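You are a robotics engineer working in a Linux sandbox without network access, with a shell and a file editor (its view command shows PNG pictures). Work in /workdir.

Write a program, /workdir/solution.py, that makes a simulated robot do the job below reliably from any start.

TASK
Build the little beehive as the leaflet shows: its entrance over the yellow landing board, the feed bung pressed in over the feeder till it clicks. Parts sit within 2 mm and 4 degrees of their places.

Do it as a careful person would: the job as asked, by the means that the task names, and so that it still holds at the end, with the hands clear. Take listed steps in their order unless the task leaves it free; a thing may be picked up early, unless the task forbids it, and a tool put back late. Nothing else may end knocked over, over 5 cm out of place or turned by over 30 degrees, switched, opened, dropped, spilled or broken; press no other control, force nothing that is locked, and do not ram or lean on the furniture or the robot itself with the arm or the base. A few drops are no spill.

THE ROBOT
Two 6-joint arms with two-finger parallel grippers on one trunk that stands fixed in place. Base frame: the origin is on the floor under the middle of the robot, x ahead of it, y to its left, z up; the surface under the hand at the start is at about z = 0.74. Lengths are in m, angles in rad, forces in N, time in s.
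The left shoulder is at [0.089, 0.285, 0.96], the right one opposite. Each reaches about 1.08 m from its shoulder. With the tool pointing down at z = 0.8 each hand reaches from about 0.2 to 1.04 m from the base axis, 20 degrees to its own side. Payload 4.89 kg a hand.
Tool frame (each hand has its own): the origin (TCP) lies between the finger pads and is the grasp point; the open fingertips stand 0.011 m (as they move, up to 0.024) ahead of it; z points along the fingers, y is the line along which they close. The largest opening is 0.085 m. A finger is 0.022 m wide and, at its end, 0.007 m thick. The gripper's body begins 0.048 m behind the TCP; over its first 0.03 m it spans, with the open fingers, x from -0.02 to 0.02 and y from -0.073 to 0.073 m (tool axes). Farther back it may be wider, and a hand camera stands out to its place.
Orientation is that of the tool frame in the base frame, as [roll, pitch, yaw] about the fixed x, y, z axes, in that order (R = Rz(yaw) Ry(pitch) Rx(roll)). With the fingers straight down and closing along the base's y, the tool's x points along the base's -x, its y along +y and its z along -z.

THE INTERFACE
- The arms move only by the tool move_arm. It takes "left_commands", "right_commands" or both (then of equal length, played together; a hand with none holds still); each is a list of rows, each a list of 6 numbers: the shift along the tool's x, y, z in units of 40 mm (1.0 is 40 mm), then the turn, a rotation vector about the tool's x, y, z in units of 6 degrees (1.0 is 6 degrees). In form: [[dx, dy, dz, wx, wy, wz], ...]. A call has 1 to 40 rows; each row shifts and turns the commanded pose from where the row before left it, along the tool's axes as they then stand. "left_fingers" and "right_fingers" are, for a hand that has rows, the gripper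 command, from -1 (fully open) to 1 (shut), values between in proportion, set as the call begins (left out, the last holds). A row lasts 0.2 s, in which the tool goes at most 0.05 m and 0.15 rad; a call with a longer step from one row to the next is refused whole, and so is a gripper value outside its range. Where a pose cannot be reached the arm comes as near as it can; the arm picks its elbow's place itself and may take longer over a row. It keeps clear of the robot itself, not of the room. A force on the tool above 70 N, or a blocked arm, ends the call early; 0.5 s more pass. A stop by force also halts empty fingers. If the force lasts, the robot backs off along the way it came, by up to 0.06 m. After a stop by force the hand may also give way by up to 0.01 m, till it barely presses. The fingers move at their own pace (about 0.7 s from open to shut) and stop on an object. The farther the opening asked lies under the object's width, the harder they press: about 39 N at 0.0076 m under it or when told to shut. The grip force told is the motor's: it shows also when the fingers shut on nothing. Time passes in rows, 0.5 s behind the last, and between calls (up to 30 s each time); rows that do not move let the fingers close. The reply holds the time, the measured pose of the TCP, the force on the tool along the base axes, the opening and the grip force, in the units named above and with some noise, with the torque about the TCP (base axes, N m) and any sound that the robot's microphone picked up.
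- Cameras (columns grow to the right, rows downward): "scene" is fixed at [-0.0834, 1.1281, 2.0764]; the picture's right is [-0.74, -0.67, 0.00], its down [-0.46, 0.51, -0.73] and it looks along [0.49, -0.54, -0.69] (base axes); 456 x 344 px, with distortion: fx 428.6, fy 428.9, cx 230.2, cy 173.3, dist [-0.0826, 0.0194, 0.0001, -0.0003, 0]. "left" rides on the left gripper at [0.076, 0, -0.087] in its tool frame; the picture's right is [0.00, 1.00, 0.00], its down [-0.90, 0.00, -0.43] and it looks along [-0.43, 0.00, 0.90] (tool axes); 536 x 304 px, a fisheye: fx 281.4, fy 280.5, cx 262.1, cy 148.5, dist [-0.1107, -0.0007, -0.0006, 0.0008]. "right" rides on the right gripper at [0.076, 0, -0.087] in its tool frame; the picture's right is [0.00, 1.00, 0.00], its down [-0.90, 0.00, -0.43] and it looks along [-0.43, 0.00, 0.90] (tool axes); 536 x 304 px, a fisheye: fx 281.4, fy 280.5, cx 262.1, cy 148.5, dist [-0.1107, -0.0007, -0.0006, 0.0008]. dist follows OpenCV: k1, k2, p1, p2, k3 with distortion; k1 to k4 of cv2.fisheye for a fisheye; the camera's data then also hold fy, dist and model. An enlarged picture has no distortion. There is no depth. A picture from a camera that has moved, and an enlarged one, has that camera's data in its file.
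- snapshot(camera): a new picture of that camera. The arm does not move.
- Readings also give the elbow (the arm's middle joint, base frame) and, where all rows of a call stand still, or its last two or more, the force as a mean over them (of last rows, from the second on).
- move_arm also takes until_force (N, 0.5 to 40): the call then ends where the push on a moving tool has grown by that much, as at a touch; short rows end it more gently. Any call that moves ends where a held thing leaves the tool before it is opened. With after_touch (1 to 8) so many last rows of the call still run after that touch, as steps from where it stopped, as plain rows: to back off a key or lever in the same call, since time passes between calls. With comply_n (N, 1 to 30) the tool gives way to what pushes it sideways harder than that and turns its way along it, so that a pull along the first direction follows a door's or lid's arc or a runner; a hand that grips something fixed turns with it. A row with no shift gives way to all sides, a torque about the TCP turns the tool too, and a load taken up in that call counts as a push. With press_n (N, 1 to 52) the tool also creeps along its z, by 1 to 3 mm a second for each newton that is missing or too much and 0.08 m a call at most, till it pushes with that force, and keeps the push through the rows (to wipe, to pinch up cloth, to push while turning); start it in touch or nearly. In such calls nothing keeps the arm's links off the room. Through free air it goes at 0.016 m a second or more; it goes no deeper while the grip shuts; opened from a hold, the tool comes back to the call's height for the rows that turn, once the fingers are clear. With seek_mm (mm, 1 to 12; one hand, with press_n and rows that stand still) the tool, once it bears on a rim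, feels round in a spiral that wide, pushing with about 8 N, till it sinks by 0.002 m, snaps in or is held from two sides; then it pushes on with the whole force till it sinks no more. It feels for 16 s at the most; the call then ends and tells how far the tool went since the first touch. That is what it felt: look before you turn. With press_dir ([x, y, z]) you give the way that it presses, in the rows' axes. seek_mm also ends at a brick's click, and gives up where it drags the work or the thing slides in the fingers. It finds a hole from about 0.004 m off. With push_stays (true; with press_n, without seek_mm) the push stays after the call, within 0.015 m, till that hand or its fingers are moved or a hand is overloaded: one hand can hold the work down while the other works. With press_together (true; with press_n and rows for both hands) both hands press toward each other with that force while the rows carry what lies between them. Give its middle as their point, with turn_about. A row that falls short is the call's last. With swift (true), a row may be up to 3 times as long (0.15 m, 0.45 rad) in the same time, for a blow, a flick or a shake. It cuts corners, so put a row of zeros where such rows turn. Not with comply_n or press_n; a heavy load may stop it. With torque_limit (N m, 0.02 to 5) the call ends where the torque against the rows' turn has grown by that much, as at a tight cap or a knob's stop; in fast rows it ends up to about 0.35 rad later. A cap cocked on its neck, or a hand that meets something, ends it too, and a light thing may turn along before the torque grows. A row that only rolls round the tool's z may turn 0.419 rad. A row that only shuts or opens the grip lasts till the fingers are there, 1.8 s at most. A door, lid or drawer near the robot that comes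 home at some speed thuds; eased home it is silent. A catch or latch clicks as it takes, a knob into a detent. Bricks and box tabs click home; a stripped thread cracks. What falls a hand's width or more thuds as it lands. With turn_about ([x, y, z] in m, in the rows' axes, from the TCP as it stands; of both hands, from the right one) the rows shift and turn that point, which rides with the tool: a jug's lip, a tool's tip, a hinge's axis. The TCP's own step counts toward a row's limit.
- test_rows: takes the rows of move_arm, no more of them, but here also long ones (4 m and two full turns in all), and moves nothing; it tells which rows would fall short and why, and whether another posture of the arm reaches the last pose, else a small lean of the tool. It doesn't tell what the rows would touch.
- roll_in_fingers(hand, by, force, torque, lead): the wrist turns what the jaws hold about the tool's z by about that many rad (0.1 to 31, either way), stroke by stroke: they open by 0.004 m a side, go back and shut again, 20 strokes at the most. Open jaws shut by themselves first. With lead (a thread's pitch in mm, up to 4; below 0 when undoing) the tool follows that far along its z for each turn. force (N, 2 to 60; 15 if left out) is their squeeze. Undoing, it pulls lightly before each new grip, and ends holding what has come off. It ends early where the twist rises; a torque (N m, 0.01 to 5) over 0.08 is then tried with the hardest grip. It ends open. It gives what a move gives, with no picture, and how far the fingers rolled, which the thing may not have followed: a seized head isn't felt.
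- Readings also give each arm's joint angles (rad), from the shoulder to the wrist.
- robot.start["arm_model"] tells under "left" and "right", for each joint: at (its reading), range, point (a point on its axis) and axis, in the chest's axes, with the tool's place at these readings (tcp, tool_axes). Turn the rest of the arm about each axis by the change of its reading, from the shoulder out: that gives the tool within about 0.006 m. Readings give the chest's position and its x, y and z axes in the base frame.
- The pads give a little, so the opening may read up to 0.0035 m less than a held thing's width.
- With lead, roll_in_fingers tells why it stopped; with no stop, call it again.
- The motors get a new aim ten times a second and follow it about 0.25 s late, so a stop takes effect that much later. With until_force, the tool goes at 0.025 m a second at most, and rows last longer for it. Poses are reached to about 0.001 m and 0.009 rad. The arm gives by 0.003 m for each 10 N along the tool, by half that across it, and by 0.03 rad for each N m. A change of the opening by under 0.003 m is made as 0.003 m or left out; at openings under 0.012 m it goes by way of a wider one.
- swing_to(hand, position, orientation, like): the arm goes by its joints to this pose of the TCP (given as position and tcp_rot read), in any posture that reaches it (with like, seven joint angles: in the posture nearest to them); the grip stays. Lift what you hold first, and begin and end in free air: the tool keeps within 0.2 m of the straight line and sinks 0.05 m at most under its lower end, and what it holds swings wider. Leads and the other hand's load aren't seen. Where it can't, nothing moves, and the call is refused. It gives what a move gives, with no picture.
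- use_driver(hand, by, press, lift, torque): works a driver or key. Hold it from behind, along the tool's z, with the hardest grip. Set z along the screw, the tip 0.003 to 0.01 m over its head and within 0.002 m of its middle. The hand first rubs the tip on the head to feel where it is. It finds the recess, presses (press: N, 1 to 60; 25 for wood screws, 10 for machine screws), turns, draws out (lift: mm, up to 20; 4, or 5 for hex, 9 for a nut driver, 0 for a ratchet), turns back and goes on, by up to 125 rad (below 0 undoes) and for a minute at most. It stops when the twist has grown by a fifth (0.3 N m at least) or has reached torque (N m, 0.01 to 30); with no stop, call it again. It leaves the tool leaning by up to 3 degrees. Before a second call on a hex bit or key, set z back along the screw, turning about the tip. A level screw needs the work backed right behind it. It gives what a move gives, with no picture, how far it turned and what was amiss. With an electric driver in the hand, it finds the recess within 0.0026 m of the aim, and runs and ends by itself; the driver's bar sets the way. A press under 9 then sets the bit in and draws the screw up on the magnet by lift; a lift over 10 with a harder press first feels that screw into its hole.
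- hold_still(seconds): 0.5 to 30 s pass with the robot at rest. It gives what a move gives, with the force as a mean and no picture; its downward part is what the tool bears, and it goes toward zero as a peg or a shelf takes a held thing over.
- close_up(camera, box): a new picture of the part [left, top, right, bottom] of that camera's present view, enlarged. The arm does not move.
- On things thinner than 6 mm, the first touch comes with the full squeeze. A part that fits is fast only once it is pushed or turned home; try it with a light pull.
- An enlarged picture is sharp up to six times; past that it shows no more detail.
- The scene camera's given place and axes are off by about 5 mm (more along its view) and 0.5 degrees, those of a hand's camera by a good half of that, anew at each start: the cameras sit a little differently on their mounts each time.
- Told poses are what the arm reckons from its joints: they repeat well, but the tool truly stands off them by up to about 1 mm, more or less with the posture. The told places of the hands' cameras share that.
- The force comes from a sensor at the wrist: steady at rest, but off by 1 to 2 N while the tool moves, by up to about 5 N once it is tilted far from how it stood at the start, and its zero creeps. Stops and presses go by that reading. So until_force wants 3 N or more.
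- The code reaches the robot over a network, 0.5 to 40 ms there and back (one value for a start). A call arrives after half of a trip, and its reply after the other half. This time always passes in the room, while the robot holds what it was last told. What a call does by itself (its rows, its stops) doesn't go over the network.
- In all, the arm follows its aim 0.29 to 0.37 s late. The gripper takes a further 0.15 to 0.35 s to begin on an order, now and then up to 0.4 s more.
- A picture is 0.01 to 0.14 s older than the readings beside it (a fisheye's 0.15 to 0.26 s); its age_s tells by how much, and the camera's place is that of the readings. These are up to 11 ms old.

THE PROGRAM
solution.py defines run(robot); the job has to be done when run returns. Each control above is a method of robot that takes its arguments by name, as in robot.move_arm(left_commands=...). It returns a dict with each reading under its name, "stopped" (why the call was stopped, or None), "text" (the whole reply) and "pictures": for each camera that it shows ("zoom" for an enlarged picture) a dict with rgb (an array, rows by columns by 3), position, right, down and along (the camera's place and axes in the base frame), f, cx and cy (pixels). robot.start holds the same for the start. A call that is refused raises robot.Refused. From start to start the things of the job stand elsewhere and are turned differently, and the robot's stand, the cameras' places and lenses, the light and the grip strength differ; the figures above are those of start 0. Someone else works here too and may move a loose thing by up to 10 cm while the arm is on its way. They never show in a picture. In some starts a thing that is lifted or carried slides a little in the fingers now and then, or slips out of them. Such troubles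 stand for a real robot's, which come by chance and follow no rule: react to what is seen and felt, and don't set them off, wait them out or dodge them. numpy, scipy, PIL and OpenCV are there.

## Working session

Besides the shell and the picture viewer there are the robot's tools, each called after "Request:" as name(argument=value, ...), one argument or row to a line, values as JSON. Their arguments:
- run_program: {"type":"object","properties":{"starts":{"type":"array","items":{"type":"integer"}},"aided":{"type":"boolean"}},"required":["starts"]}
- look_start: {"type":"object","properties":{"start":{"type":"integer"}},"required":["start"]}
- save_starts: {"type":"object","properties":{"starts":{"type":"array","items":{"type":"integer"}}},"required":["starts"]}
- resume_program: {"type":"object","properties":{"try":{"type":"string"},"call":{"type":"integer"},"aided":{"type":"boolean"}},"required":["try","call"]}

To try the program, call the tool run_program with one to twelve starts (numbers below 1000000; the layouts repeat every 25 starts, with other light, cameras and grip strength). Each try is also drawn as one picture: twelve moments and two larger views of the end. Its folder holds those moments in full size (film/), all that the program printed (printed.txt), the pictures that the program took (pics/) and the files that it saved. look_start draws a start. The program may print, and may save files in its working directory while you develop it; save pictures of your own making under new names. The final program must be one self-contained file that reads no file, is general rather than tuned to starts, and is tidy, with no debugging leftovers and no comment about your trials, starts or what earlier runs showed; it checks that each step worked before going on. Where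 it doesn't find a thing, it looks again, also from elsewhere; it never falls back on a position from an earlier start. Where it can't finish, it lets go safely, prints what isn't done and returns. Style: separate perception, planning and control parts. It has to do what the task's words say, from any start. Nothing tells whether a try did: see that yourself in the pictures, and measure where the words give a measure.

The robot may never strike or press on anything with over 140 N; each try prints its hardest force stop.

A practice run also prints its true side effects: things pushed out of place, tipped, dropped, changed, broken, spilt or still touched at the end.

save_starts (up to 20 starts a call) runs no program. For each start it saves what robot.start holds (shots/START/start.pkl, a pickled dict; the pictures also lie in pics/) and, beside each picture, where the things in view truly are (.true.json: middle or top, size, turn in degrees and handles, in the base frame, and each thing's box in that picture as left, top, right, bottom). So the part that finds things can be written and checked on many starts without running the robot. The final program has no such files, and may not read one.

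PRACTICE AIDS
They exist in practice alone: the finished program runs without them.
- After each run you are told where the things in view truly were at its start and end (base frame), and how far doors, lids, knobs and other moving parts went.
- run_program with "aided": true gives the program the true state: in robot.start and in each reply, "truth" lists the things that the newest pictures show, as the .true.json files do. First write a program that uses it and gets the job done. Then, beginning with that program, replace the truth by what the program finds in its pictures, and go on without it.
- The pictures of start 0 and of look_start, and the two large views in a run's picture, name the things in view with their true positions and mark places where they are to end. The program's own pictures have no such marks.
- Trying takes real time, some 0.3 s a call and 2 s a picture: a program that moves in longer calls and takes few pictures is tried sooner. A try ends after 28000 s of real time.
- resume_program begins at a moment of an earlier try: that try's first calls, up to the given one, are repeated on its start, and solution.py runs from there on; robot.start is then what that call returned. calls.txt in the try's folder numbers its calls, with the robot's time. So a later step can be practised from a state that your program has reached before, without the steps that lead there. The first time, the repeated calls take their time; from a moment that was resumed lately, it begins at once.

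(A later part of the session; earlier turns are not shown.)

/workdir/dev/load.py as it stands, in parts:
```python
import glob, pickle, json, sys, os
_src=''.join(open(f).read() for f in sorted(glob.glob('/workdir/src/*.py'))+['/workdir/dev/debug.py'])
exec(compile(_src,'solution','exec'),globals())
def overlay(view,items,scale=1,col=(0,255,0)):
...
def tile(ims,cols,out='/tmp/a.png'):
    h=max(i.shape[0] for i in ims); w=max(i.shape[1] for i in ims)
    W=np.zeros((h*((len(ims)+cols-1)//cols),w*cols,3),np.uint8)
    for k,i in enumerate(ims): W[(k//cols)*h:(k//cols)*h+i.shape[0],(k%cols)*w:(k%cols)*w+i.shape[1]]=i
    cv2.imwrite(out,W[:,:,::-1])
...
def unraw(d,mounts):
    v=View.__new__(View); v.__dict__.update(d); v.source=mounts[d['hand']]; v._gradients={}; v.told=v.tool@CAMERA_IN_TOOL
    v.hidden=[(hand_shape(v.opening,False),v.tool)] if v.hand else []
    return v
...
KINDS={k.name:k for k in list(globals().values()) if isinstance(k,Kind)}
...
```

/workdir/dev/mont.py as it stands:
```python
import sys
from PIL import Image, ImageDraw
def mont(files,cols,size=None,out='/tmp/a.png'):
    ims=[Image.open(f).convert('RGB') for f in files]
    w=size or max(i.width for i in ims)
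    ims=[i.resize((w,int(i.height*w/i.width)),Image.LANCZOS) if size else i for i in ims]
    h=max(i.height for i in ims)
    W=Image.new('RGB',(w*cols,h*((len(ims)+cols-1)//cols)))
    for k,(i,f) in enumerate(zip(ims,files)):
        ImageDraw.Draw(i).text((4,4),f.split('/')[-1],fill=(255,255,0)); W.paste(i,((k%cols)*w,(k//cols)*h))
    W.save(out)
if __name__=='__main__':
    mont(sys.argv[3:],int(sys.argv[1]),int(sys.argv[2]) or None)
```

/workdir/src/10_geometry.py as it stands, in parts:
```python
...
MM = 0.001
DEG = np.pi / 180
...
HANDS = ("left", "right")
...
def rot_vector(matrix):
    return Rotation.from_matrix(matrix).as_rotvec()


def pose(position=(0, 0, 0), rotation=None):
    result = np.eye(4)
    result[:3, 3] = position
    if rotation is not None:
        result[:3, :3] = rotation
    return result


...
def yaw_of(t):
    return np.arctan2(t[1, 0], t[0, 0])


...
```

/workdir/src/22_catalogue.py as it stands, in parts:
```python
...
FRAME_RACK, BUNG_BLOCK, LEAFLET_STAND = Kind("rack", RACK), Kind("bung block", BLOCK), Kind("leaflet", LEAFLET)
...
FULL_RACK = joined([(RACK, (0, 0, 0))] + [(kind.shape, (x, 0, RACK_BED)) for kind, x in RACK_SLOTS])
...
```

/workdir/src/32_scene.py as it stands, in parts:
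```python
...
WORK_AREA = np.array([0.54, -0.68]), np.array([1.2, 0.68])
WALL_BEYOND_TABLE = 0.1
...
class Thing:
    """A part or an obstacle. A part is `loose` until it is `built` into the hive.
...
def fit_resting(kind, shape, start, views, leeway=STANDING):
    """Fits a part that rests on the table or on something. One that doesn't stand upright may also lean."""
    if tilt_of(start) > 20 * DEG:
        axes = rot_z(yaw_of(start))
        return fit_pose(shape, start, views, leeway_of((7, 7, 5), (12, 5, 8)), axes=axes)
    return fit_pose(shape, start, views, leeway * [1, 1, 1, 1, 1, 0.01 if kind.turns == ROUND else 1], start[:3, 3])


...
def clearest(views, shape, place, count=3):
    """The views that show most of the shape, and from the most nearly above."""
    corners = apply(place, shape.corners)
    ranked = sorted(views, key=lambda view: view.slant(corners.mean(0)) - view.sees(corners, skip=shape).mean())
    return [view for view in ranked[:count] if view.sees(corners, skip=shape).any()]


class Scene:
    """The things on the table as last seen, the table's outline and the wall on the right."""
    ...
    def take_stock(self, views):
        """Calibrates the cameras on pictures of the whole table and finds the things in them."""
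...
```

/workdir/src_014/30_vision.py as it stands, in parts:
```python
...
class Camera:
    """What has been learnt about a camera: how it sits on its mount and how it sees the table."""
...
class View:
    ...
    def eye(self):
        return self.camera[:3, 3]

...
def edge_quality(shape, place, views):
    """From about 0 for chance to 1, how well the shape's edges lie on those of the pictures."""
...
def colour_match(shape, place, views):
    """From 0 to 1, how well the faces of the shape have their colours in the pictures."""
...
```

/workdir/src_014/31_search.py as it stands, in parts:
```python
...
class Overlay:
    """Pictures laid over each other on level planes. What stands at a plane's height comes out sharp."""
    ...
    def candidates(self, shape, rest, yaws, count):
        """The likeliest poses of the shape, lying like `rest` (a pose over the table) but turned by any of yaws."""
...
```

```bash
cd /workdir/runs; grep -v bias 016_start27/log.txt | cut -c1-150 | awk '/MISHAP|locate|cams|hive|lowered|pressed|SOUND/ || /held|grasped/' | head -90; echo; grep -v bias 016_start28/log.txt | cut -c1-150 | sed -n '/STEP division/,$p' | grep -v 'locate rack' | head -120
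```

```text
MISHAP the rack with the frames is not to be seen 27.6
  locate body q0.48 (needs 0.13) [0.892 0.327 0.74 ]
  locate roof q0.44 (needs 0.13) [ 0.923 -0.245  0.74 ]
  locate floor q0.39 (needs 0.13) [0.879 0.014 0.74 ]
  locate crown board q0.43 (needs 0.13) [ 0.734 -0.271  0.74 ]
  locate feeder q0.29 (needs 0.13) [0.705 0.05  0.74 ]
  locate mesh screen q0.50 (needs 0.13) [ 0.674 -0.101  0.74 ]
  locate feed bung q0.33 (needs 0.13) [ 0.71  -0.534  0.74 ]
  locate cell plug q0.27 (needs 0.13) [ 0.883 -0.43   0.74 ]
  locate entrance slide q0.43 (needs 0.13) [0.77  0.383 0.741]
  locate bung block q0.41 (needs 0.13) [ 0.75  -0.463  0.74 ]
cams [-1.2  1.   4.4 -0.1 -0.2  0.1] [-0.1 -2.3  4.4 -0.2 -0.1  0. ] 16 wall -0.73 real 208
  #2 grasped feeder q0.34 d[-0.5  0.2  0. ] r[0.  0.  1.4] | err[0.3 0.9 0.1] yaw -2.0 tilt 0
  #3 held 0.54/0.54 slid 0.0 feeder q0.54 d[ 0.1 -0.1  0.5] r[ 0.1  0.2 -0.1] | err[ 0.8  1.  -0.4] yaw -1.1 tilt 0
MISHAP the fingers missed the mesh screen 158.6
MISHAP the mesh screen has moved 162.1
  #7 grasped mesh screen q0.51 d[-0.6 -0.5 -0. ] r[-0.   0.  -0.1] | err[-1.   0.3 -0.1] yaw 0.3 tilt 0
  #8 held 0.44/0.44 slid -0.2 mesh screen q0.44 d[ 0.2 -0.1  0.3] r[-0.  0. -0.] | err[-0.6 -0.2 -0.6] yaw 0.3 tilt 0
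  #10 grasped floor q0.54 d[-0.6 -0.1  0.1] r[-0.  -0.1  0.3] | err[0.3 0.3 0.3] yaw -0.4 tilt 0
  #11 held 0.52/0.52 slid 0.0 floor q0.52 d[ 0.1  0.  -0.4] r[0.  0.  0.1] | err[-0.3  0.2  0.8] yaw -0.0 tilt 0
  #13 grasped mesh screen q0.47 d[-0.6  0.1 -0.1] r[-0.   0.  -0.1] | err[-1.5 -0.1 -0.1] yaw 0.3 tilt 0
  #14 held 0.61/0.61 slid 0.1 mesh screen q0.61 d[ 0.2  0.  -0.2] r[0.1 0.2 0.1] | err[-0.8 -0.1  0.3] yaw -0.4 tilt 0
  lowered: over 0.2 of 6, off [0.2 0. ] F [0.6 0.3 2. ]
  #19 grasped body q0.54 d[-0.4 -0.6 -0. ] r[0.  0.  0.2] | err[0.  0.2 0.2] yaw 0.2 tilt 0
  #20 held 0.56/0.56 slid -0.0 body q0.56 d[0.4 0.5 0.7] r[-0.6 -0.   0.1] | err[ 0.5 -0.4  0.5] yaw -0.5 tilt 1
  lowered: over -0.3 of 6, off [ 0.8 -0.1] F [0.9 1.  3.9]
  #23 held 0.59/0.60 slid -1.1 entrance slide q0.60 d[-0.8 -0.8 -0.1] r[ 0.6 -1.  -0.6] | err[-1.1  0.3  0.7] yaw 0.3 tilt 74
  #24 held 0.61/0.62 slid -0.9 entrance slide q0.62 d[ 0.  -0.1 -0.5] r[ 0.4 -0.6 -0.3] | err[-0.6  0.7  0.1] yaw 0.8 tilt 33
  #26 held 0.66/0.66 slid -1.1 entrance slide q0.66 d[-0.3  0.1  0. ] r[-0.   0.4 -0.1] | err[-1.6 -0.4  0.4] yaw 0.4 tilt 1
  lowered: over -0.6 of 51, off [0.2 0.4] F [0.5 1.8 2.1]
  #30 grasped division board q0.48 d[-0.9 -0.5 -0. ] r[-0.1 -0.   0.2] | err[-0.2 -0.2 -0.6] yaw 0.3 tilt 0
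  #31 held 0.53/0.53 slid -1.2 division board q0.53 d[ 0.1 -0.4 -0. ] r[0.3 0.1 0.4] | err[-0.5 -0.4 -0.5] yaw -0.1 tilt 0
  lowered: over 0.1 of 104, off [-0.8 -0.5] F [0.7 0.6 1.2]
  #35 grasped feeder q0.33 d[0.  0.9 0. ] r[ 0.3 -0.   1.7] | err[ 0.9  1.3 -0. ] yaw -1.3 tilt 0
  #36 held 0.46/0.47 slid 0.2 feeder q0.47 d[0.2 0.1 0.6] r[0.  0.3 0.1] | err[0.9 0.9 0.4] yaw -1.3 tilt 0
  lowered: over 103.7 of 104, off [-0.   0.2] F [ 0.5  0.6 -1.3]
  #38 held 0.44/0.43 slid 0.2 feeder q0.44 d[ 0.1 -0.2 -0.1] r[0.2 0.1 0. ] | err[ 1.3  1.2 -0.5] yaw -1.3 tilt 0
  lowered: over 104.0 of 104, off [0.4 0.2] F [ 0.2  0.6 -0.9]
  #40 held 0.45/0.45 slid 0.2 feeder q0.45 d[0.  0.1 0.1] r[-0.1 -0.  -0.2] | err[ 0.7  1.4 -0.5] yaw -1.1 tilt 0
  lowered: over 103.9 of 104, off [ 1.2 -0.1] F [0.7 0.2 0.6]
  #42 held 0.44/0.44 slid 0.2 feeder q0.44 d[-0.   0.  -0.1] r[-0. -0. -0.] | err[ 1.4  1.  -0. ] yaw -1.1 tilt 0
  lowered: over 0.2 of 104, off [-0.7  1.2] F [ 0.3  0.1 -1.6]
  #46 grasped wax frame q0.56 d[-0.7 -0.9 -0.1] r[-0. -0.  0.] | err[-0.2 -0.3  0.3] yaw 0.4 tilt 1
  #47 held 0.48/0.49 slid 0.2 wax frame q0.49 d[ 0.  -0.3 -0.3] r[ 0.2  0.1 -0. ] | err[-0.1  0.1 -0.4] yaw -0.3 tilt 1
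  lowered: over 0.1 of 88, off [-0.3 -0.2] F [0.2 0.2 0. ]
  #51 grasped wax frame q0.55 d[-0.2 -1.  -0. ] r[-0. -0.  0.] | err[-0.1 -0.4  0.4] yaw 0.3 tilt 1
  #52 held 0.62/0.62 slid -0.4 wax frame q0.62 d[-0.1 -0.1 -0.3] r[-0.  -0.1  0. ] | err[-0.5 -0.3 -0.3] yaw -0.1 tilt 1
  lowered: over 0.8 of 88, off [1.  0.4] F [0.7 0.2 1. ]
  #56 grasped wax frame q0.71 d[-0.4  1.2 -0. ] r[-0.  -0.  -0.1] | err[-0.   0.8  0.3] yaw 0.5 tilt 1
  #57 held 0.74/0.74 slid 0.4 wax frame q0.74 d[ 0.5  0.  -0.1] r[0.1 0.8 0. ] | err[0.  0.6 0.2] yaw 0.1 tilt 1
  lowered: over 3.0 of 88, off [-0.2  2.4] F [ 0.1 -0.3  0.2]
  #62 grasped crown board q0.61 d[ 0.1 -1.   0.1] r[-0.  0.  0.] | err[-0.4  0.3  0.3] yaw -0.1 tilt 0
  #63 held 0.44/0.44 slid -0.3 crown board q0.44 d[-0.   0.1 -0.2] r[-0.2  0.2 -0.1] | err[0.3 0.4 0. ] yaw 0.3 tilt 0
  lowered: over 0.1 of 4, off [-0.  -0.1] F [0.9 0.8 0. ]
  #66 grasped feed bung q0.23 d[-0.6 -0.3  0.3] r[-0. -0.  0.] | err[-0.2 -0.2  1. ] yaw 3.0 tilt 1
  #67 held 0.17/0.16 slid 1.1 feed bung q0.17 d[ 0.1 -0.1 -0.1] r[-0.2  0.4  0. ] | err[ 0.4 -0.2  0.9] yaw 3.4 tilt 1
  lowered: over 0.8 of 11, off [ 0.  -0.5] F [0.4 1.5 3.3]
  SOUND 'snap' 718.7
  pressed to 2.4 1
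  #71 grasped cell plug q0.45 d[-0.3 -0.7 -0. ] r[ 0. -0.  0.] | err[0.1 0.4 0.7] yaw -13.0 tilt 1
  #72 held 0.58/0.57 slid -0.2 cell plug q0.58 d[-0.1  0.2 -0.4] r[0.2 0.1 0.1] | err[-0.6  0.9 -0. ] yaw -13.7 tilt 1
  lowered: over -0.4 of 19, off [-0.  -0.7] F [-0.1  0.5  2. ]
  #77 grasped roof q0.41 d[-0.9 -0.7  0. ] r[-0.1  0.1 -0.2] | err[ 0.2 -0.8  0.2] yaw 0.6 tilt 0
  #78 held 0.51/0.51 slid 0.1 roof q0.51 d[ 0.3 -0.1 -0.2] r[-0.   0.   0.1] | err[ 0.3 -1.2  0.5] yaw -0.0 tilt 0
  lowered: over -0.2 of 22, off [0.  0.5] F [0.4 0.3 1.1]

STEP division board left tilt 0 cost 0.4 t=325.3
  #27 update division board q0.75 d[-0.  -0.5  0. ] r[-0.  -0.   0.1] | err[-0.  -0.9  0.5] yaw -0.5 tilt 0
  #28 grasped division board q0.62 d[-0.4  0.5 -0. ] r[-0.  -0.   0.1] | err[-0.5 -0.4 -0.5] yaw 0.4 tilt 0
MISHAP the division board slipped out of the fingers 342.7
  hive q0.32 moved [ 0.9 -0.5 -0.1]
  locate division board q0.15 (needs 0.13) [0.71  0.203 0.748]
STEP division board left tilt 0 cost 0.4 t=375.2
  #29 update division board q0.59 d[ 1.  -0.8  0. ] r[ 0.  -0.  -1.1] | err[-8.5  0.4  0.5] yaw 0.6 tilt 0
  #30 grasped division board q0.54 d[-1.6 -0.2 -0. ] r[ 0.   0.1 -0.2] | err[ 7.   0.1 -0.5] yaw -0.1 tilt 0
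  #31 held 0.61/0.53 slid -2.5 division board q0.61 d[-1.7 -0.  -2.1] r[-0.2  2.5  0.3] | err[ 6.  -0.2 -2. ] yaw -0.2 tilt 0
  #32 update body q0.53 d[ 0.5 -0.6  0.1] r[-0.   0.   0.1] | err[ 0.4 -0.4 -0.2] yaw 0.3 tilt 0
  lowered: over 104.2 of 104, off [0.6 0.4] F [0.5 0.2 1.4]
  #33 held 0.64/0.61 slid -1.8 division board q0.64 d[ 0.3 -0.1 -2. ] r[ 0.1 -0.2  0.1] | err[ 6.5  0.4 -3.9] yaw 0.2 tilt 2
  #34 update body q0.53 d[0.1 0.1 0.1] r[-0.   0.   0.1] | err[ 0.5 -0.3 -0.1] yaw 0.4 tilt 0
  lowered: over 105.8 of 104, off [0.2 0.7] F [0.2 0.1 1.8]
  #35 held 0.63/0.62 slid -1.0 division board q0.63 d[ 0.2  0.  -0.4] r[-0. -0.  0.] | err[ 6.3 -0.  -4.4] yaw 0.2 tilt 2
  #36 update body q0.54 d[-0.2 -0.2  0.1] r[-0.  0.  0.] | err[ 0.3 -0.4  0.1] yaw 0.4 tilt 0
  lowered: over 105.5 of 104, off [0.5 0.8] F [0.1 0.3 1.3]
  #37 held 0.63/0.61 slid -0.9 division board q0.63 d[-0.1 -0.  -0.2] r[ 0. -0. -0.] | err[ 5.8 -0.2 -3.9] yaw -0.3 tilt 2
  #38 update body q0.53 d[ 0.2 -0.1  0.1] r[-0.  0.  0.] | err[ 0.5 -0.5  0.1] yaw 0.4 tilt 0
  lowered: over 105.4 of 104, off [-1.1 -0.2] F [ 0.3 -0.1  1. ]
  #39 held 0.62/0.60 slid -0.8 division board q0.62 d[ 0.   0.1 -0.1] r[-0.  -0.   0.1] | err[ 6.6 -0.  -4.2] yaw 0.2 tilt 2
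  #40 update body q0.52 d[-0.   0.1  0.1] r[-0.  0. -0.] | err[ 0.5 -0.4  0.3] yaw 0.4 tilt 0
  lowered: over 105.3 of 104, off [-0.9  0.3] F [0.6 0.2 0.7]
  #41 held 0.66/0.64 slid -0.7 division board q0.66 d[ 0.1  0.2 -0. ] r[-0.  -0.  -0.1] | err[ 6.2 -0.4 -4.1] yaw -0.2 tilt 2
  #42 update body q0.55 d[ 0.1  0.1 -0. ] r[-0. -0. -0.] | err[ 0.6 -0.3  0.2] yaw 0.4 tilt 0
  lowered: over 105.6 of 104, off [-0.7 -1.4] F [0.6 0.1 1.4]
  #43 held 0.63/0.61 slid -0.8 division board q0.63 d[-0.2 -0.   0.1] r[ 0.  -0.1  0. ] | err[ 6.1 -0.4 -4.2] yaw 0.2 tilt 3
  #44 update body q0.54 d[ 0.1  0.1 -0.1] r[ 0. -0.  0.] | err[ 0.7 -0.3  0.1] yaw 0.4 tilt 0
  lowered: over 105.4 of 104, off [1.7 1.3] F [ 0.2 -0.1  0.6]
  #45 held 0.67/0.63 slid -0.8 division board q0.67 d[ 0.1  0.1 -0. ] r[-0.  0.  0.] | err[ 6.2 -0.6 -4. ] yaw -0.3 tilt 3
  #46 update body q0.54 d[-0.2  0.1 -0. ] r[ 0. -0. -0.] | err[ 0.5 -0.2  0.1] yaw 0.4 tilt 0
  lowered: over 105.6 of 104, off [-1.5 -0.8] F [0.1 0.3 1.8]
  #47 held 0.63/0.61 slid -0.4 division board q0.63 d[0. 0. 0.] r[ 0.   0.  -0.1] | err[ 5.9  0.3 -4.4] yaw 0.3 tilt 3
  #48 update body q0.54 d[0.1 0.2 0. ] r[ 0. -0.  0.] | err[ 0.6 -0.   0.1] yaw 0.4 tilt 0
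  lowered: over 105.7 of 104, off [ 1.7 -1.1] F [0.6 0.5 2. ]
  #49 held 0.62/0.60 slid -1.2 division board q0.62 d[-0.2 -0.2 -0. ] r[ 0.1 -0.1  0.1] | err[ 5.8 -0.4 -4.4] yaw 0.2 tilt 3
  #50 update body q0.54 d[ 0.2 -0.2  0. ] r[-0. -0. -0.] | err[ 0.7 -0.2  0.1] yaw 0.4 tilt 0
  lowered: over 105.7 of 104, off [-1.5  1.2] F [0.5 0.2 1.1]
  #51 held 0.65/0.64 slid -0.8 division board q0.65 d[-0.   0.2 -0.1] r[-0.1  0.   0. ] | err[ 6.4 -0.1 -4.3] yaw -0.4 tilt 2
  #52 update body q0.54 d[-0.1  0.  -0. ] r[ 0.  -0.  -0.1] | err[ 0.7 -0.2  0.1] yaw 0.3 tilt 0
  lowered: over 105.3 of 104, off [2.  0.3] F [0.4 0.2 0.8]
  #53 held 0.62/0.60 slid -1.1 division board q0.62 d[-0.1 -0.3 -0.5] r[-0.1 -0.1  0.1] | err[ 6.6 -0.3 -3.5] yaw 0.2 tilt 3
  #54 update body q0.54 d[ 0.2  0.2 -0.1] r[-0.  -0.   0.1] | err[ 0.8 -0.   0.1] yaw 0.4 tilt 0
  lowered: over 105.7 of 104, off [-2.8 -0.6] F [ 0.5 -0.1  0.6]
  #55 held 0.61/0.61 slid -1.0 division board q0.61 d[-0.1  0.   0.1] r[-0.  -0.1  0. ] | err[ 6.  -0.5 -3.8] yaw -0.4 tilt 2
  #56 update body q0.55 d[-0.4 -0.4  0.1] r[-0.  0. -0.] | err[ 0.5 -0.4  0.1] yaw 0.4 tilt 0
  lowered: over 105.2 of 104, off [0.1 1.9] F [0.7 0.1 0.6]
  #57 held 0.59/0.57 slid -1.4 division board q0.59 d[ 0.1 -0.  -1.5] r[ 0.  -0.3 -0. ] | err[ 6.7 -0.1 -5.1] yaw -0.5 tilt 3
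  #58 update body q0.55 d[0. 0. 0.] r[-0.  -0.  -0.1] | err[ 0.5 -0.4  0.1] yaw 0.3 tilt 0
  lowered: over 107.0 of 104, off [-0.7 -1.9] F [0.2 0.5 1.3]
MISHAP the division board doesn't go in 502.6
  #59 held 0.59/0.47 slid -0.6 division board q0.59 d[ 0.6  0.  -0.2] r[ 0.1  0.2 -0.1] | err[ 7.  -0.4 -4.8] yaw -0.5 tilt 3
  lowered: over 6.8 of 14, off [-0.3 -0.7] F [1.  0.  1.7]
  #60 held 0.65/0.56 slid 0.5 division board q0.65 d[-0.1  0.2 -0.1] r[-0.1  0.2 -0.1] | err[ 6.6 -0.2 -4.5] yaw -0.5 tilt 3
  lowered: over 6.0 of 14, off [ 0.2 -0.4] F [ 0.8 -0.2  0.9]
  #61 held 0.66/0.48 slid -0.2 division board q0.66 d[ 0.  -0.1  0.1] r[0.  0.3 0. ] | err[ 5.8  0.  -4.7] yaw -0.6 tilt 2
  lowered: over 5.8 of 14, off [-1.9 -0.1] F [0.8 0.  0.2]
  #62 held 0.66/0.64 slid -1.7 division board q0.66 d[ 0.8 -0.4 -1.7] r[-0.1  1.3  0.2] | err[ 6.6 -0.2 -7. ] yaw -0.9 tilt 1
  lowered: over 19.9 of 14, off [ 0.7 -1.1] F [0.7 0.  2.5]
  #63 held 0.69/0.59 slid -1.1 division board q0.69 d[ 1.5 -0.3 -0.9] r[ 0.1  2.4 -0. ] | err[ 6.9 -0.4 -7.3] yaw -0.3 tilt 1
  lowered: over 20.7 of 14, off [ 0.1 -2.8] F [0.7 0.1 2.9]
  #64 held 0.71/0.70 slid -0.7 division board q0.71 d[ 1.3 -0.  -0.8] r[ 0.1  2.2 -0. ] | err[ 6.1 -0.7 -8. ] yaw -0.3 tilt 1
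  lowered: over 7.0 of 14, off [ 1.1 -0.4] F [1.6 0.  1.7]
  #65 held 0.64/0.59 slid 1.0 division board q0.64 d[ 0.5  0.  -0.1] r[ 0.1  0.9 -0.2] | err[ 6.7 -0.2 -7.4] yaw -0.2 tilt 1
  lowered: over 20.3 of 14, off [-1.4 -2.8] F [ 1.8 -0.9  2.8]
  #66 held 0.66/0.70 slid 1.6 division board q0.70 d[0.8 0.1 1.5] r[-0.1  2.5 -0. ] | err[ 5.7 -0.  -5.8] yaw -0.5 tilt 1
  lowered: over 5.0 of 14, off [1.8 0.3] F [1.8 0.3 2.4]
  #67 held 0.59/0.61 slid 1.9 division board q0.61 d[1.5 0.3 2.1] r[-0.   2.  -0.2] | err[ 6.5  0.6 -4. ] yaw -0.4 tilt 1
  lowered: over 17.8 of 14, off [-1.5  1.1] F [ 2.  -0.1  1.4]
  #68 held 0.56/0.58 slid 1.4 division board q0.58 d[ 0.8 -0.   0.9] r[ 0.1  1.4 -0.1] | err[ 7.9  0.6 -1.9] yaw -0.3 tilt 2
  lowered: over 2.6 of 14, off [ 1.  -2.3] F [1.4 0.3 1.7]
  #69 held 0.58/0.58 slid 0.3 division board q0.58 d[-1.1  0.1  0. ] r[-0.1  0.1  0.2] | err[ 5.4 -0.2 -2.7] yaw -0.5 tilt 3
  lowered: over 15.7 of 14, off [-2.6  0.3] F [1.5 0.1 1.3]
  #70 held 0.56/0.56 slid 0.3 division board q0.56 d[ 0.5 -0.3  0.1] r[0.  0.6 0.1] | err[ 4.6  0.2 -2.2] yaw -0.1 tilt 2
  lowered: over 1.4 of 14, off [ 1.9 -0.8] F [2.3 0.2 1.5]
  hive q0.31 moved [-0.8  0.3 -0.1]
  locate division board q0.05 (needs 0.32) [ 0.615 -0.16   0.748]
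STEP division board left tilt 0 cost 0.4 t=667.7
  #71 update division board q0.30 d[0.7 3.4 0. ] r[0.  0.  0.2] | err[-3.8  4.8 -0.5] yaw 0.9 tilt 3
MISHAP the fingers met something on their way to the division board 690.7
STEP division board left tilt 0 cost 0.4 t=690.7
  #72 update division board q0.45 d[-0.8 -0.9  0. ] r[ 0.   0.  -0.4] | err[-4.6  3.9 -0.5] yaw 0.4 tilt 3
MISHAP the fingers met something on their way to the division board 698.1
  hive q0.30 moved [ 0.3  0.1 -0. ]
STEP division board left tilt 0 cost 0.4 t=728.0
  #73 update division board q0.43 d[0.7 0.1 0. ] r[ 0.   0.  -0.2] | err[-3.9  3.9 -0.5] yaw 0.2 tilt 3
  #74 grasped division board q0.47 d[-5.2 -0.4 -0. ] r[ 0.  -0.  -0.4] | err[-0.2 -0.1 -0.5] yaw 0.6 tilt 1
  #75 held 0.53/0.53 slid -0.2 division board q0.53 d[0.2 0.3 0.1] r[-0.3  2.7  0.3] | err[ 0.2  0.8 -0.3] yaw 0.1 tilt 0
  #76 update body q0.55 d[ 0.8 -0.5  0. ] r[-0.  -0.   0.1] | err[ 0.8 -0.5  0. ] yaw 0.4 tilt 0
  lowered: over 101.8 of 104, off [0.2 0.4] F [0.2 0.3 1.2]
  #77 held 0.57/0.56 slid -0.4 division board q0.57 d[-0.   0.1  0.1] r[-0.1  0.  -0. ] | err[ 0.7  0.2 -0.3] yaw 0.7 tilt 3
  #78 update body q0.56 d[-0.4  0.3  0. ] r[-0. -0. -0.] | err[ 0.4 -0.2  0.1] yaw 0.4 tilt 0
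  lowered: over 101.6 of 104, off [-0.6  0.3] F [1.  0.4 0.8]
  #79 held 0.52/0.53 slid 0.6 division board q0.53 d[ 1.  -0.1  0.2] r[ 0.2  0.8 -0.1] | err[ 1.6  0.8 -0.5] yaw 0.2 tilt 3
  #80 update body q0.59 d[-0.  -0.3  0.1] r[-0.  -0.  -0.1] | err[ 0.4 -0.5  0.1] yaw 0.3 tilt 0
  lowered: over 100.4 of 104, off [0.7 0.7] F [ 0.2 -0.2  1. ]
  #81 held 0.53/0.52 slid -0.7 division board q0.53 d[-2.4  0.1 -0.9] r[-0.2 -2.3  0.3] | err[-0.6  0.7 -1.4] yaw -0.1 tilt 4
  #82 update body q0.56 d[0.2 0.3 0. ] r[-0. -0.  0.] | err[ 0.6 -0.2  0.2] yaw 0.3 tilt 0
  lowered: over 1.4 of 104, off [-1.8  0.4] F [ 1.5 -1.2  1.8]
  #83 inspect division board q0.68 d[-3.1  2.1 -0. ] r[-0.  0. -0.] | err[-0.4  0.1  0.7] yaw 0.3 tilt 0
STEP feeder left tilt 10 cost 0.4 t=796.5
  #84 update feeder q0.48 d[-0.1 -0.7 -0.1] r[-0.  -0.   0.5] | err[-1.1 -0.7 -0.1] yaw 0.3 tilt 0
  #85 grasped feeder q0.35 d[-0.3 -0.4  0.3] r[ 0.  -0.   0.2] | err[0.9 0.7 0.2] yaw 0.1 tilt 0
  #86 held 0.59/0.59 slid 0.0 feeder q0.59 d[ 0.3  0.  -0. ] r[ 0.2  0.4 -0. ] | err[ 0.8 -0.   0.3] yaw -0.6 tilt 0
  #87 update body q0.33 d[-1.1  1.7 -0.1] r[-0.   0.   0.1] | err[-0.5 -0.4  0.1] yaw 0.5 tilt 0
  lowered: over -0.3 of 104, off [-1.1 -1.1] F [ 1.4  0.5 -1.1]
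  #88 inspect feeder q0.34 d[ 0.6  0.  -0.1] r[-0.   0.   0.2] | err[-1.4 -0.5 -0.1] yaw -0.3 tilt 0
STEP wax frame left tilt 0 cost 2.3 t=834.5
  #89 update wax frame q0.47 d[-0.4  1.   0. ] r[-0.  -0.  -0.2] | err[-0.3  0.2  0.5] yaw 0.1 tilt 0
  #90 grasped wax frame q0.56 d[-0.3  0.6 -0.1] r[ 0.  -0.   0.1] | err[ 0.   0.8 -0.6] yaw -0.0 tilt 0
  #91 held 0.68/0.68 slid -0.2 wax frame q0.68 d[-0.3  0.  -0.2] r[-0.  -0.2 -0.1] | err[-0.3  0.5  0.1] yaw 0.3 tilt 0
  #92 update body q0.59 d[ 1.6 -0.4  0. ] r[-0.   0.   0.2] | err[0.1 0.1 0.2] yaw -0.4 tilt 0
  lowered: over 0.3 of 88, off [-0.1 -0.5] F [0.9 0.5 0.4]
  #93 inspect wax frame q0.16 d[ 0.6 -1.2  0. ] r[ 0.   0.  -0.1] | err[ 0.7 -2.6 -0.3] yaw -0.5 tilt 0
STEP wax frame left tilt 0 cost 1.7 t=869.4
  #94 update wax frame q0.56 d[-0.6  1.   0. ] r[-0.  -0.   0.1] | err[-0.4 -0.2  0.5] yaw 0.5 tilt 0
  #95 grasped wax frame q0.51 d[-0.6 -0.6 -0.1] r[ 0.  -0.   0.1] | err[-0.1  0.2  0.4] yaw 0.4 tilt 1
  #96 held 0.70/0.70 slid 0.1 wax frame q0.70 d[-0.2  0.2 -0.3] r[-0.2 -0.2 -0.1] | err[-0.2  0.3  0.1] yaw -0.4 tilt 1
  #97 update body q0.48 d[ 0.3 -0.2  0. ] r[-0. -0.  0.] | err[ 0.4 -0.1  0.2] yaw -0.3 tilt 0
```

```bash
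cd /workdir/runs; awk '$1>330 && $1<347' 016_start28/moves.txt | cut -c1-250;  grep -v bias 016_start28/log.txt | cut -c1-150 | sed -n '/STEP crown/,$p' | grep -v 'locate rack' | head -20; cd ../dev; python3 mont.py 3 600 ../runs/016_start28/f0{27,29,30,31,45,73}.jpg
```

```text
332.8 left 10 {'left_fingers': 0.5764705882352941} [0.719, 0.2009, 0.9617] F [0.0, 0.0, 0.6] [-0.02, 0.01, 0.0] w 0.018 0.0  
335.0 left 2 {} [0.719, 0.202, 0.8978] F [0.0, -0.2, 0.9] [0.02, 0.01, 0.02] w 0.018 0.0  
338.0 left 12 {'until_force': 6} [0.7192, 0.2016, 0.8523] F [-0.1, -0.1, 0.7] [0.0, -0.02, 0.02] w 0.018 0.0  
339.4 left 2 {'left_fingers': 1.0} [0.7192, 0.2016, 0.8524] F [-0.1, -0.2, 0.5] [0.0, -0.01, 0.02] w 0.006 40.7  
342.7 left 7 {'until_force': 15} [0.7194, 0.2016, 0.8776] F [0.2, 0.1, 0.0] [-0.03, 0.04, -0.01] w 0.0 34.0 stopped in row 7 (left hand): the held thing left the tool; the commanded pose is now the measured one 
345.7 left 11 {} [0.4802, 0.3602, 1.0808] F [0.2, 0.2, 0.2] [-0.03, 0.02, 0.0] w 0.0 33.3  
STEP crown board right tilt 1 cost 0.3 t=942.2
  #104 update body q0.27 d[-0.5  0.3 -0.1] r[-0.  0. -0.] | err[-0.4  0.4  0.1] yaw -0.4 tilt 0
  #105 update crown board q0.55 d[ 0.   0.  -0.1] r[ 0.  0. -0.] | err[-0.8  0.2 -0.3] yaw 0.1 tilt 0
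  #106 grasped crown board q0.57 d[0.2 0.6 0.2] r[-0.  0. -0.] | err[ 1.  -0.2  0.5] yaw 0.1 tilt 0
  #107 held 0.44/0.45 slid -0.2 crown board q0.45 d[-0.2 -0.2 -0. ] r[-0.2  0.2 -0.2] | err[-0.3  0.8  0.9] yaw -0.1 tilt 0
  lowered: over -0.2 of 4, off [ 0.1 -0.5] F [0.3 0.2 0.5]
  #108 inspect crown board q0.20 d[0.8 0.2 0.1] r[ 0.  -0.  -0.5] | err[ 0.4  1.  -0.1] yaw -0.9 tilt 0
STEP feed bung right tilt 5 cost 1.2 t=983.9
  #109 update feed bung q0.40 d[-0.7 -0.6 -0.1] r[ 0.  0. -0.] | err[-0.6  0.1 -0. ] yaw 6.0 tilt 0
  #110 grasped feed bung q0.30 d[-0.3 -0.5  0.1] r[-0.  0. -0.] | err[-0.4  0.8  1.1] yaw 7.0 tilt 1
  #111 held 0.31/0.31 slid 0.4 feed bung q0.31 d[ 0.6 -0.5  0. ] r[ 0.6  0.2 -0. ] | err[ 0.3 -0.3  1.2] yaw 6.5 tilt 1
  #112 update crown board q0.24 d[0.3 0.5 0.1] r[ 0.  -0.   0.2] | err[-0.1  1.4 -0.1] yaw -0.2 tilt 0
  lowered: over 10.6 of 11, off [ 0.2 -0.6] F [-0.1 -0.7  0.3]
  #113 held 0.30/0.30 slid 0.2 feed bung q0.30 d[-0.1 -0.1  0.1] r[ 0.2  0.2 -0. ] | err[0.8 0.1 1.1] yaw 7.0 tilt 0
  #114 update crown board q0.17 d[0.  3.4 0. ] r[0.  0.  0.1] | err[-0.1  4.8 -0.2] yaw -0.1 tilt 0
MISHAP the crown board is not where it was 1014.6
  #115 held 0.28/0.27 slid 2.0 feed bung q0.28 d[-1.3  0.1  2.1] r[ 0.7 -0.5  0. ] | err[-0.9 -0.   2.4] yaw 7.0 tilt 0
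  hive q0.16 moved [-5.  -5.3  0.1]
  locate crown board q0.00 (needs 0.27) None
  locate feed bung q0.39 (needs 0.13) [ 0.767 -0.503  0.74 ]
```

View /tmp/a.png

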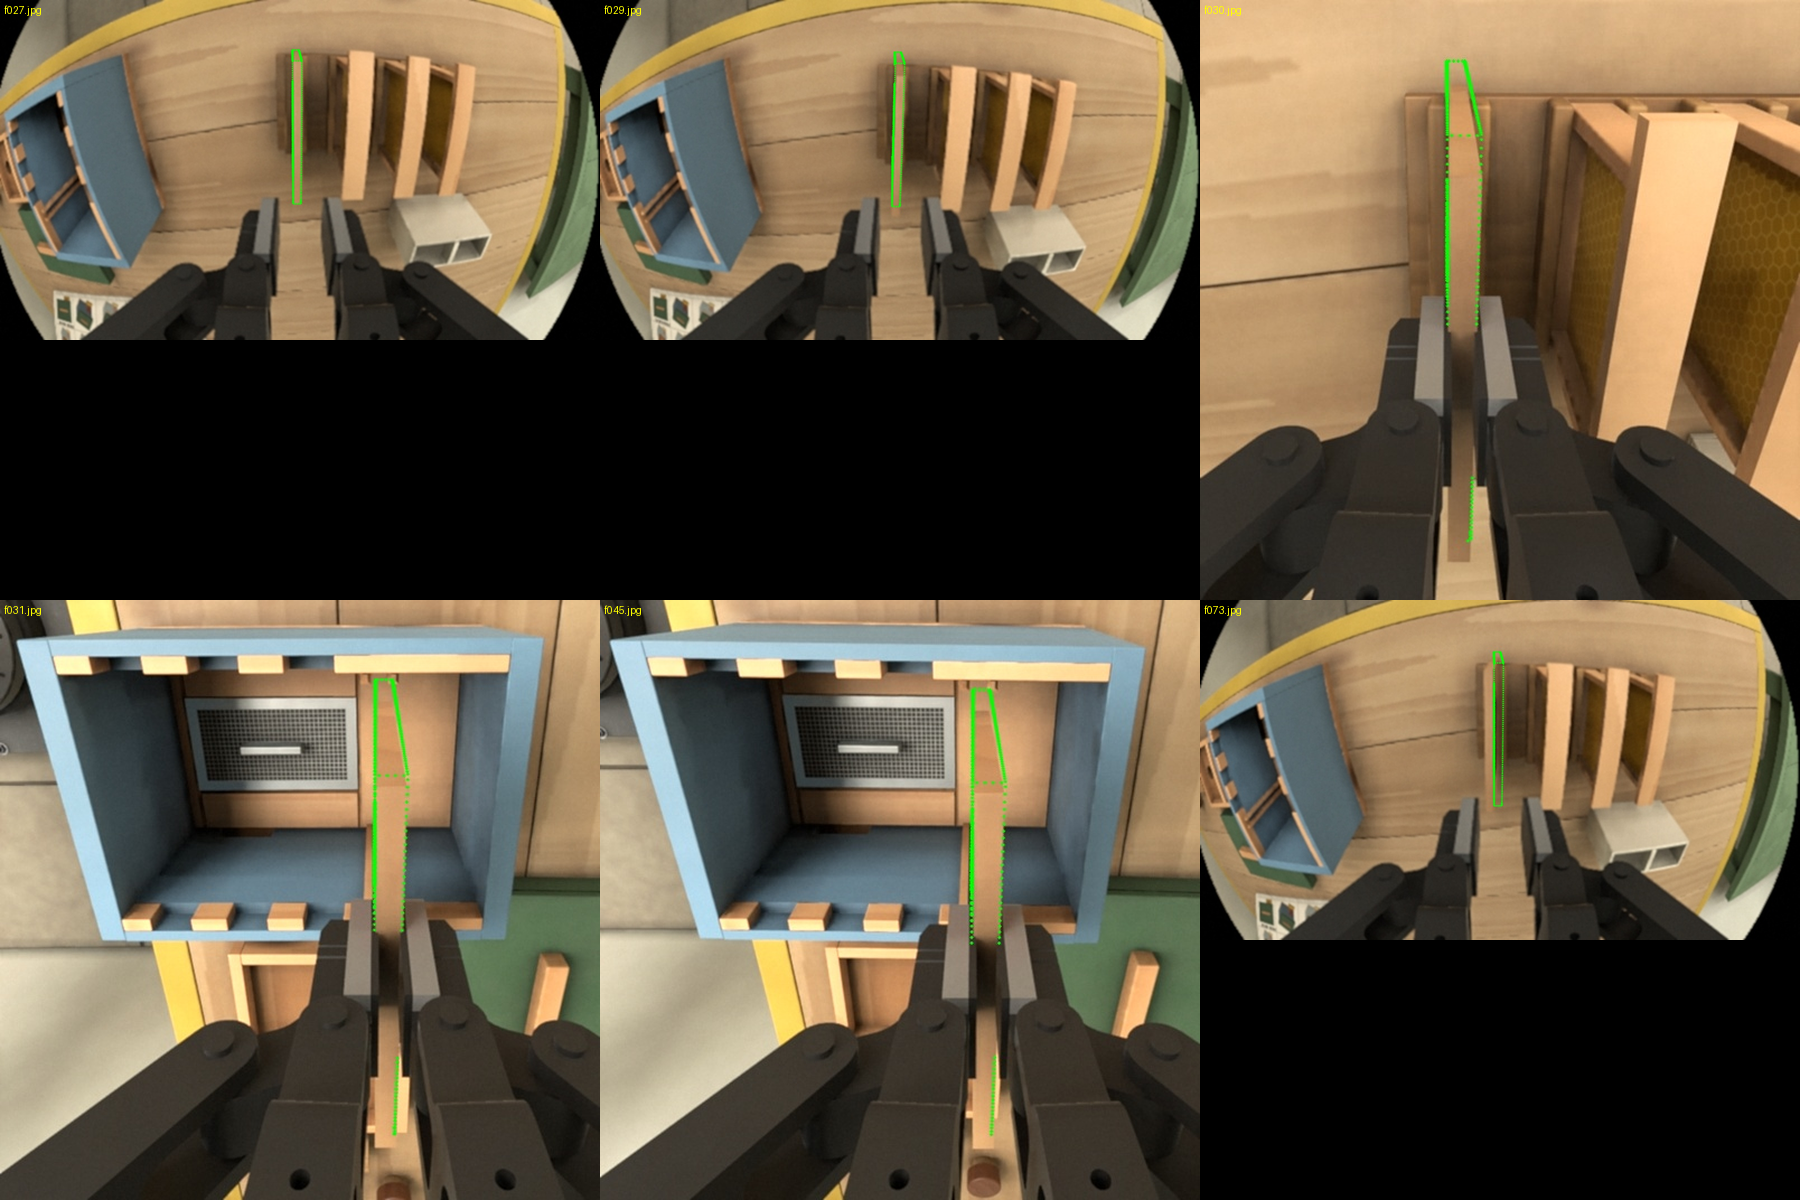

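```bash
cd /workdir/dev; cat >> load.py <<'E'
def getsurvey(run,n,fresh=False):
    d=pickle.load(open(glob.glob(f'/workdir/runs/{run}*/survey{n}.pkl')[0],'rb'))
    cams={h:Camera() for h in HANDS}
    if not fresh:
        for h in HANDS: cams[h].mount,cams[h].table_tone=d['cams'][h]
    vs=[unraw(x,cams) for x in d['views']]
    sc=Scene(); sc.table=d['table']
    for n_,p,b,l in d['things']:
        t=Thing(KINDS[n_],p); t.built,t.lost=b,l; sc.things.append(t)
    if sc.table is not None: sc.wall_y=sc.table[:,0,1].min()-WALL_BEYOND_TABLE
    return vs,sc
E
cat > /tmp/t.py <<'E'
import sys; sys.path.insert(0,'/workdir/dev')
from load import *
import resource,time
vs,sc=getsurvey('016_start28',5)
for t in sc.things:
    if t.built: print(t.kind.name,np.abs(t.pose[:3,:3]@t.pose[:3,:3].T-np.eye(3)).max())
vs,sc=getsurvey('016_start27',1,True)
import cProfile,pstats
pr=cProfile.Profile(); pr.enable()
print(sc.take_stock(vs)); pr.disable()
print('cams',*[np.r_[c.mount[:3,3]/MM,rot_vector(c.mount[:3,:3])/DEG].round(1) for c in (vs[0].source,vs[1].source)])
print(resource.getrusage(0).ru_maxrss/1e3,'MB')
pstats.Stats(pr).sort_stats('cumtime').print_stats(14)
ov=Overlay(vs,*WORK_AREA)
c=ov.candidates(FULL_RACK,np.eye(4),np.arange(72)*5*DEG,4)
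for q,p in c: print(q,p[:2,3],yaw_of(p)/DEG)
g=c[0][1]; v=clearest(vs,FULL_RACK,g); p=fit_resting(FRAME_RACK,FULL_RACK,g,v); print(p[:2,3],yaw_of(p)/DEG,edge_quality(FULL_RACK,p,v),colour_match(FULL_RACK,p,v))
tile([overlay(x,[(FULL_RACK,p)],1.5) for x in v],2)
E
python3 /tmp/t.py 2>&1 | cut -c1-150
```

```text
division board 0.10905262421438633
wax frame 0.10965953741070567
wax frame 0.1108771310022868
wax frame 0.11451992965285462
body 0.10905011545046583
floor 0.10905011545046439
crown board 0.14136937024920182
feeder 0.10925330244052944
mesh screen 0.10905011545046439
entrance slide 0.10905011545047383
False
cams [-1.1  0.9  4.5 -0.1 -0.3  0.1] [-0.3 -2.4  4.5 -0.3 -0.   0. ]
782.42 MB
         1474624 function calls (1474374 primitive calls) in 19.494 seconds

   Ordered by: cumulative time
   List reduced from 331 to 14 due to restriction <14>

   ncalls  tottime  percall  cumtime  percall filename:lineno(function)
        1    0.001    0.001   19.494   19.494 solution:1030(take_stock)
        8    0.202    0.025    7.894    0.987 solution:895(candidates)
        2    0.001    0.000    6.776    3.388 solution:724(locate_camera)
       16    0.018    0.001    6.728    0.420 solution:702(fit_pose)
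    18052    0.254    0.000    5.355    0.000 {built-in method builtins.sum}
      588    0.328    0.001    4.507    0.008 solution:583(__init__)
       25    0.974    0.039    3.956    0.158 solution:857(_edges)
     1632    0.060    0.000    3.461    0.002 solution:635(equations)
     1716    0.061    0.000    3.276    0.002 solution:670(slopes_of)
        1    0.022    0.022    3.109    3.109 solution:737(calibrate)
        1    0.000    0.000    2.659    2.659 solution:992(search)
       16    0.017    0.001    2.628    0.164 solution:675(likeliest_change)
     4483    0.019    0.000    2.555    0.001 solution:574(sample)
      300    0.653    0.002    2.473    0.008 solution:681(<genexpr>)


0.1851111501455307 [ 0.741 -0.275] -90.00000000000001
0.17020274698734283 [ 0.723 -0.278] -85.00000000000001
0.15442855656147003 [0.726 0.235] -85.00000000000001
0.14224393665790558 [ 0.759 -0.272] -90.00000000000001
[ 0.7341878  -0.27589851] -84.20507386846363 0.03393276175076613 0.39193045396199416
```

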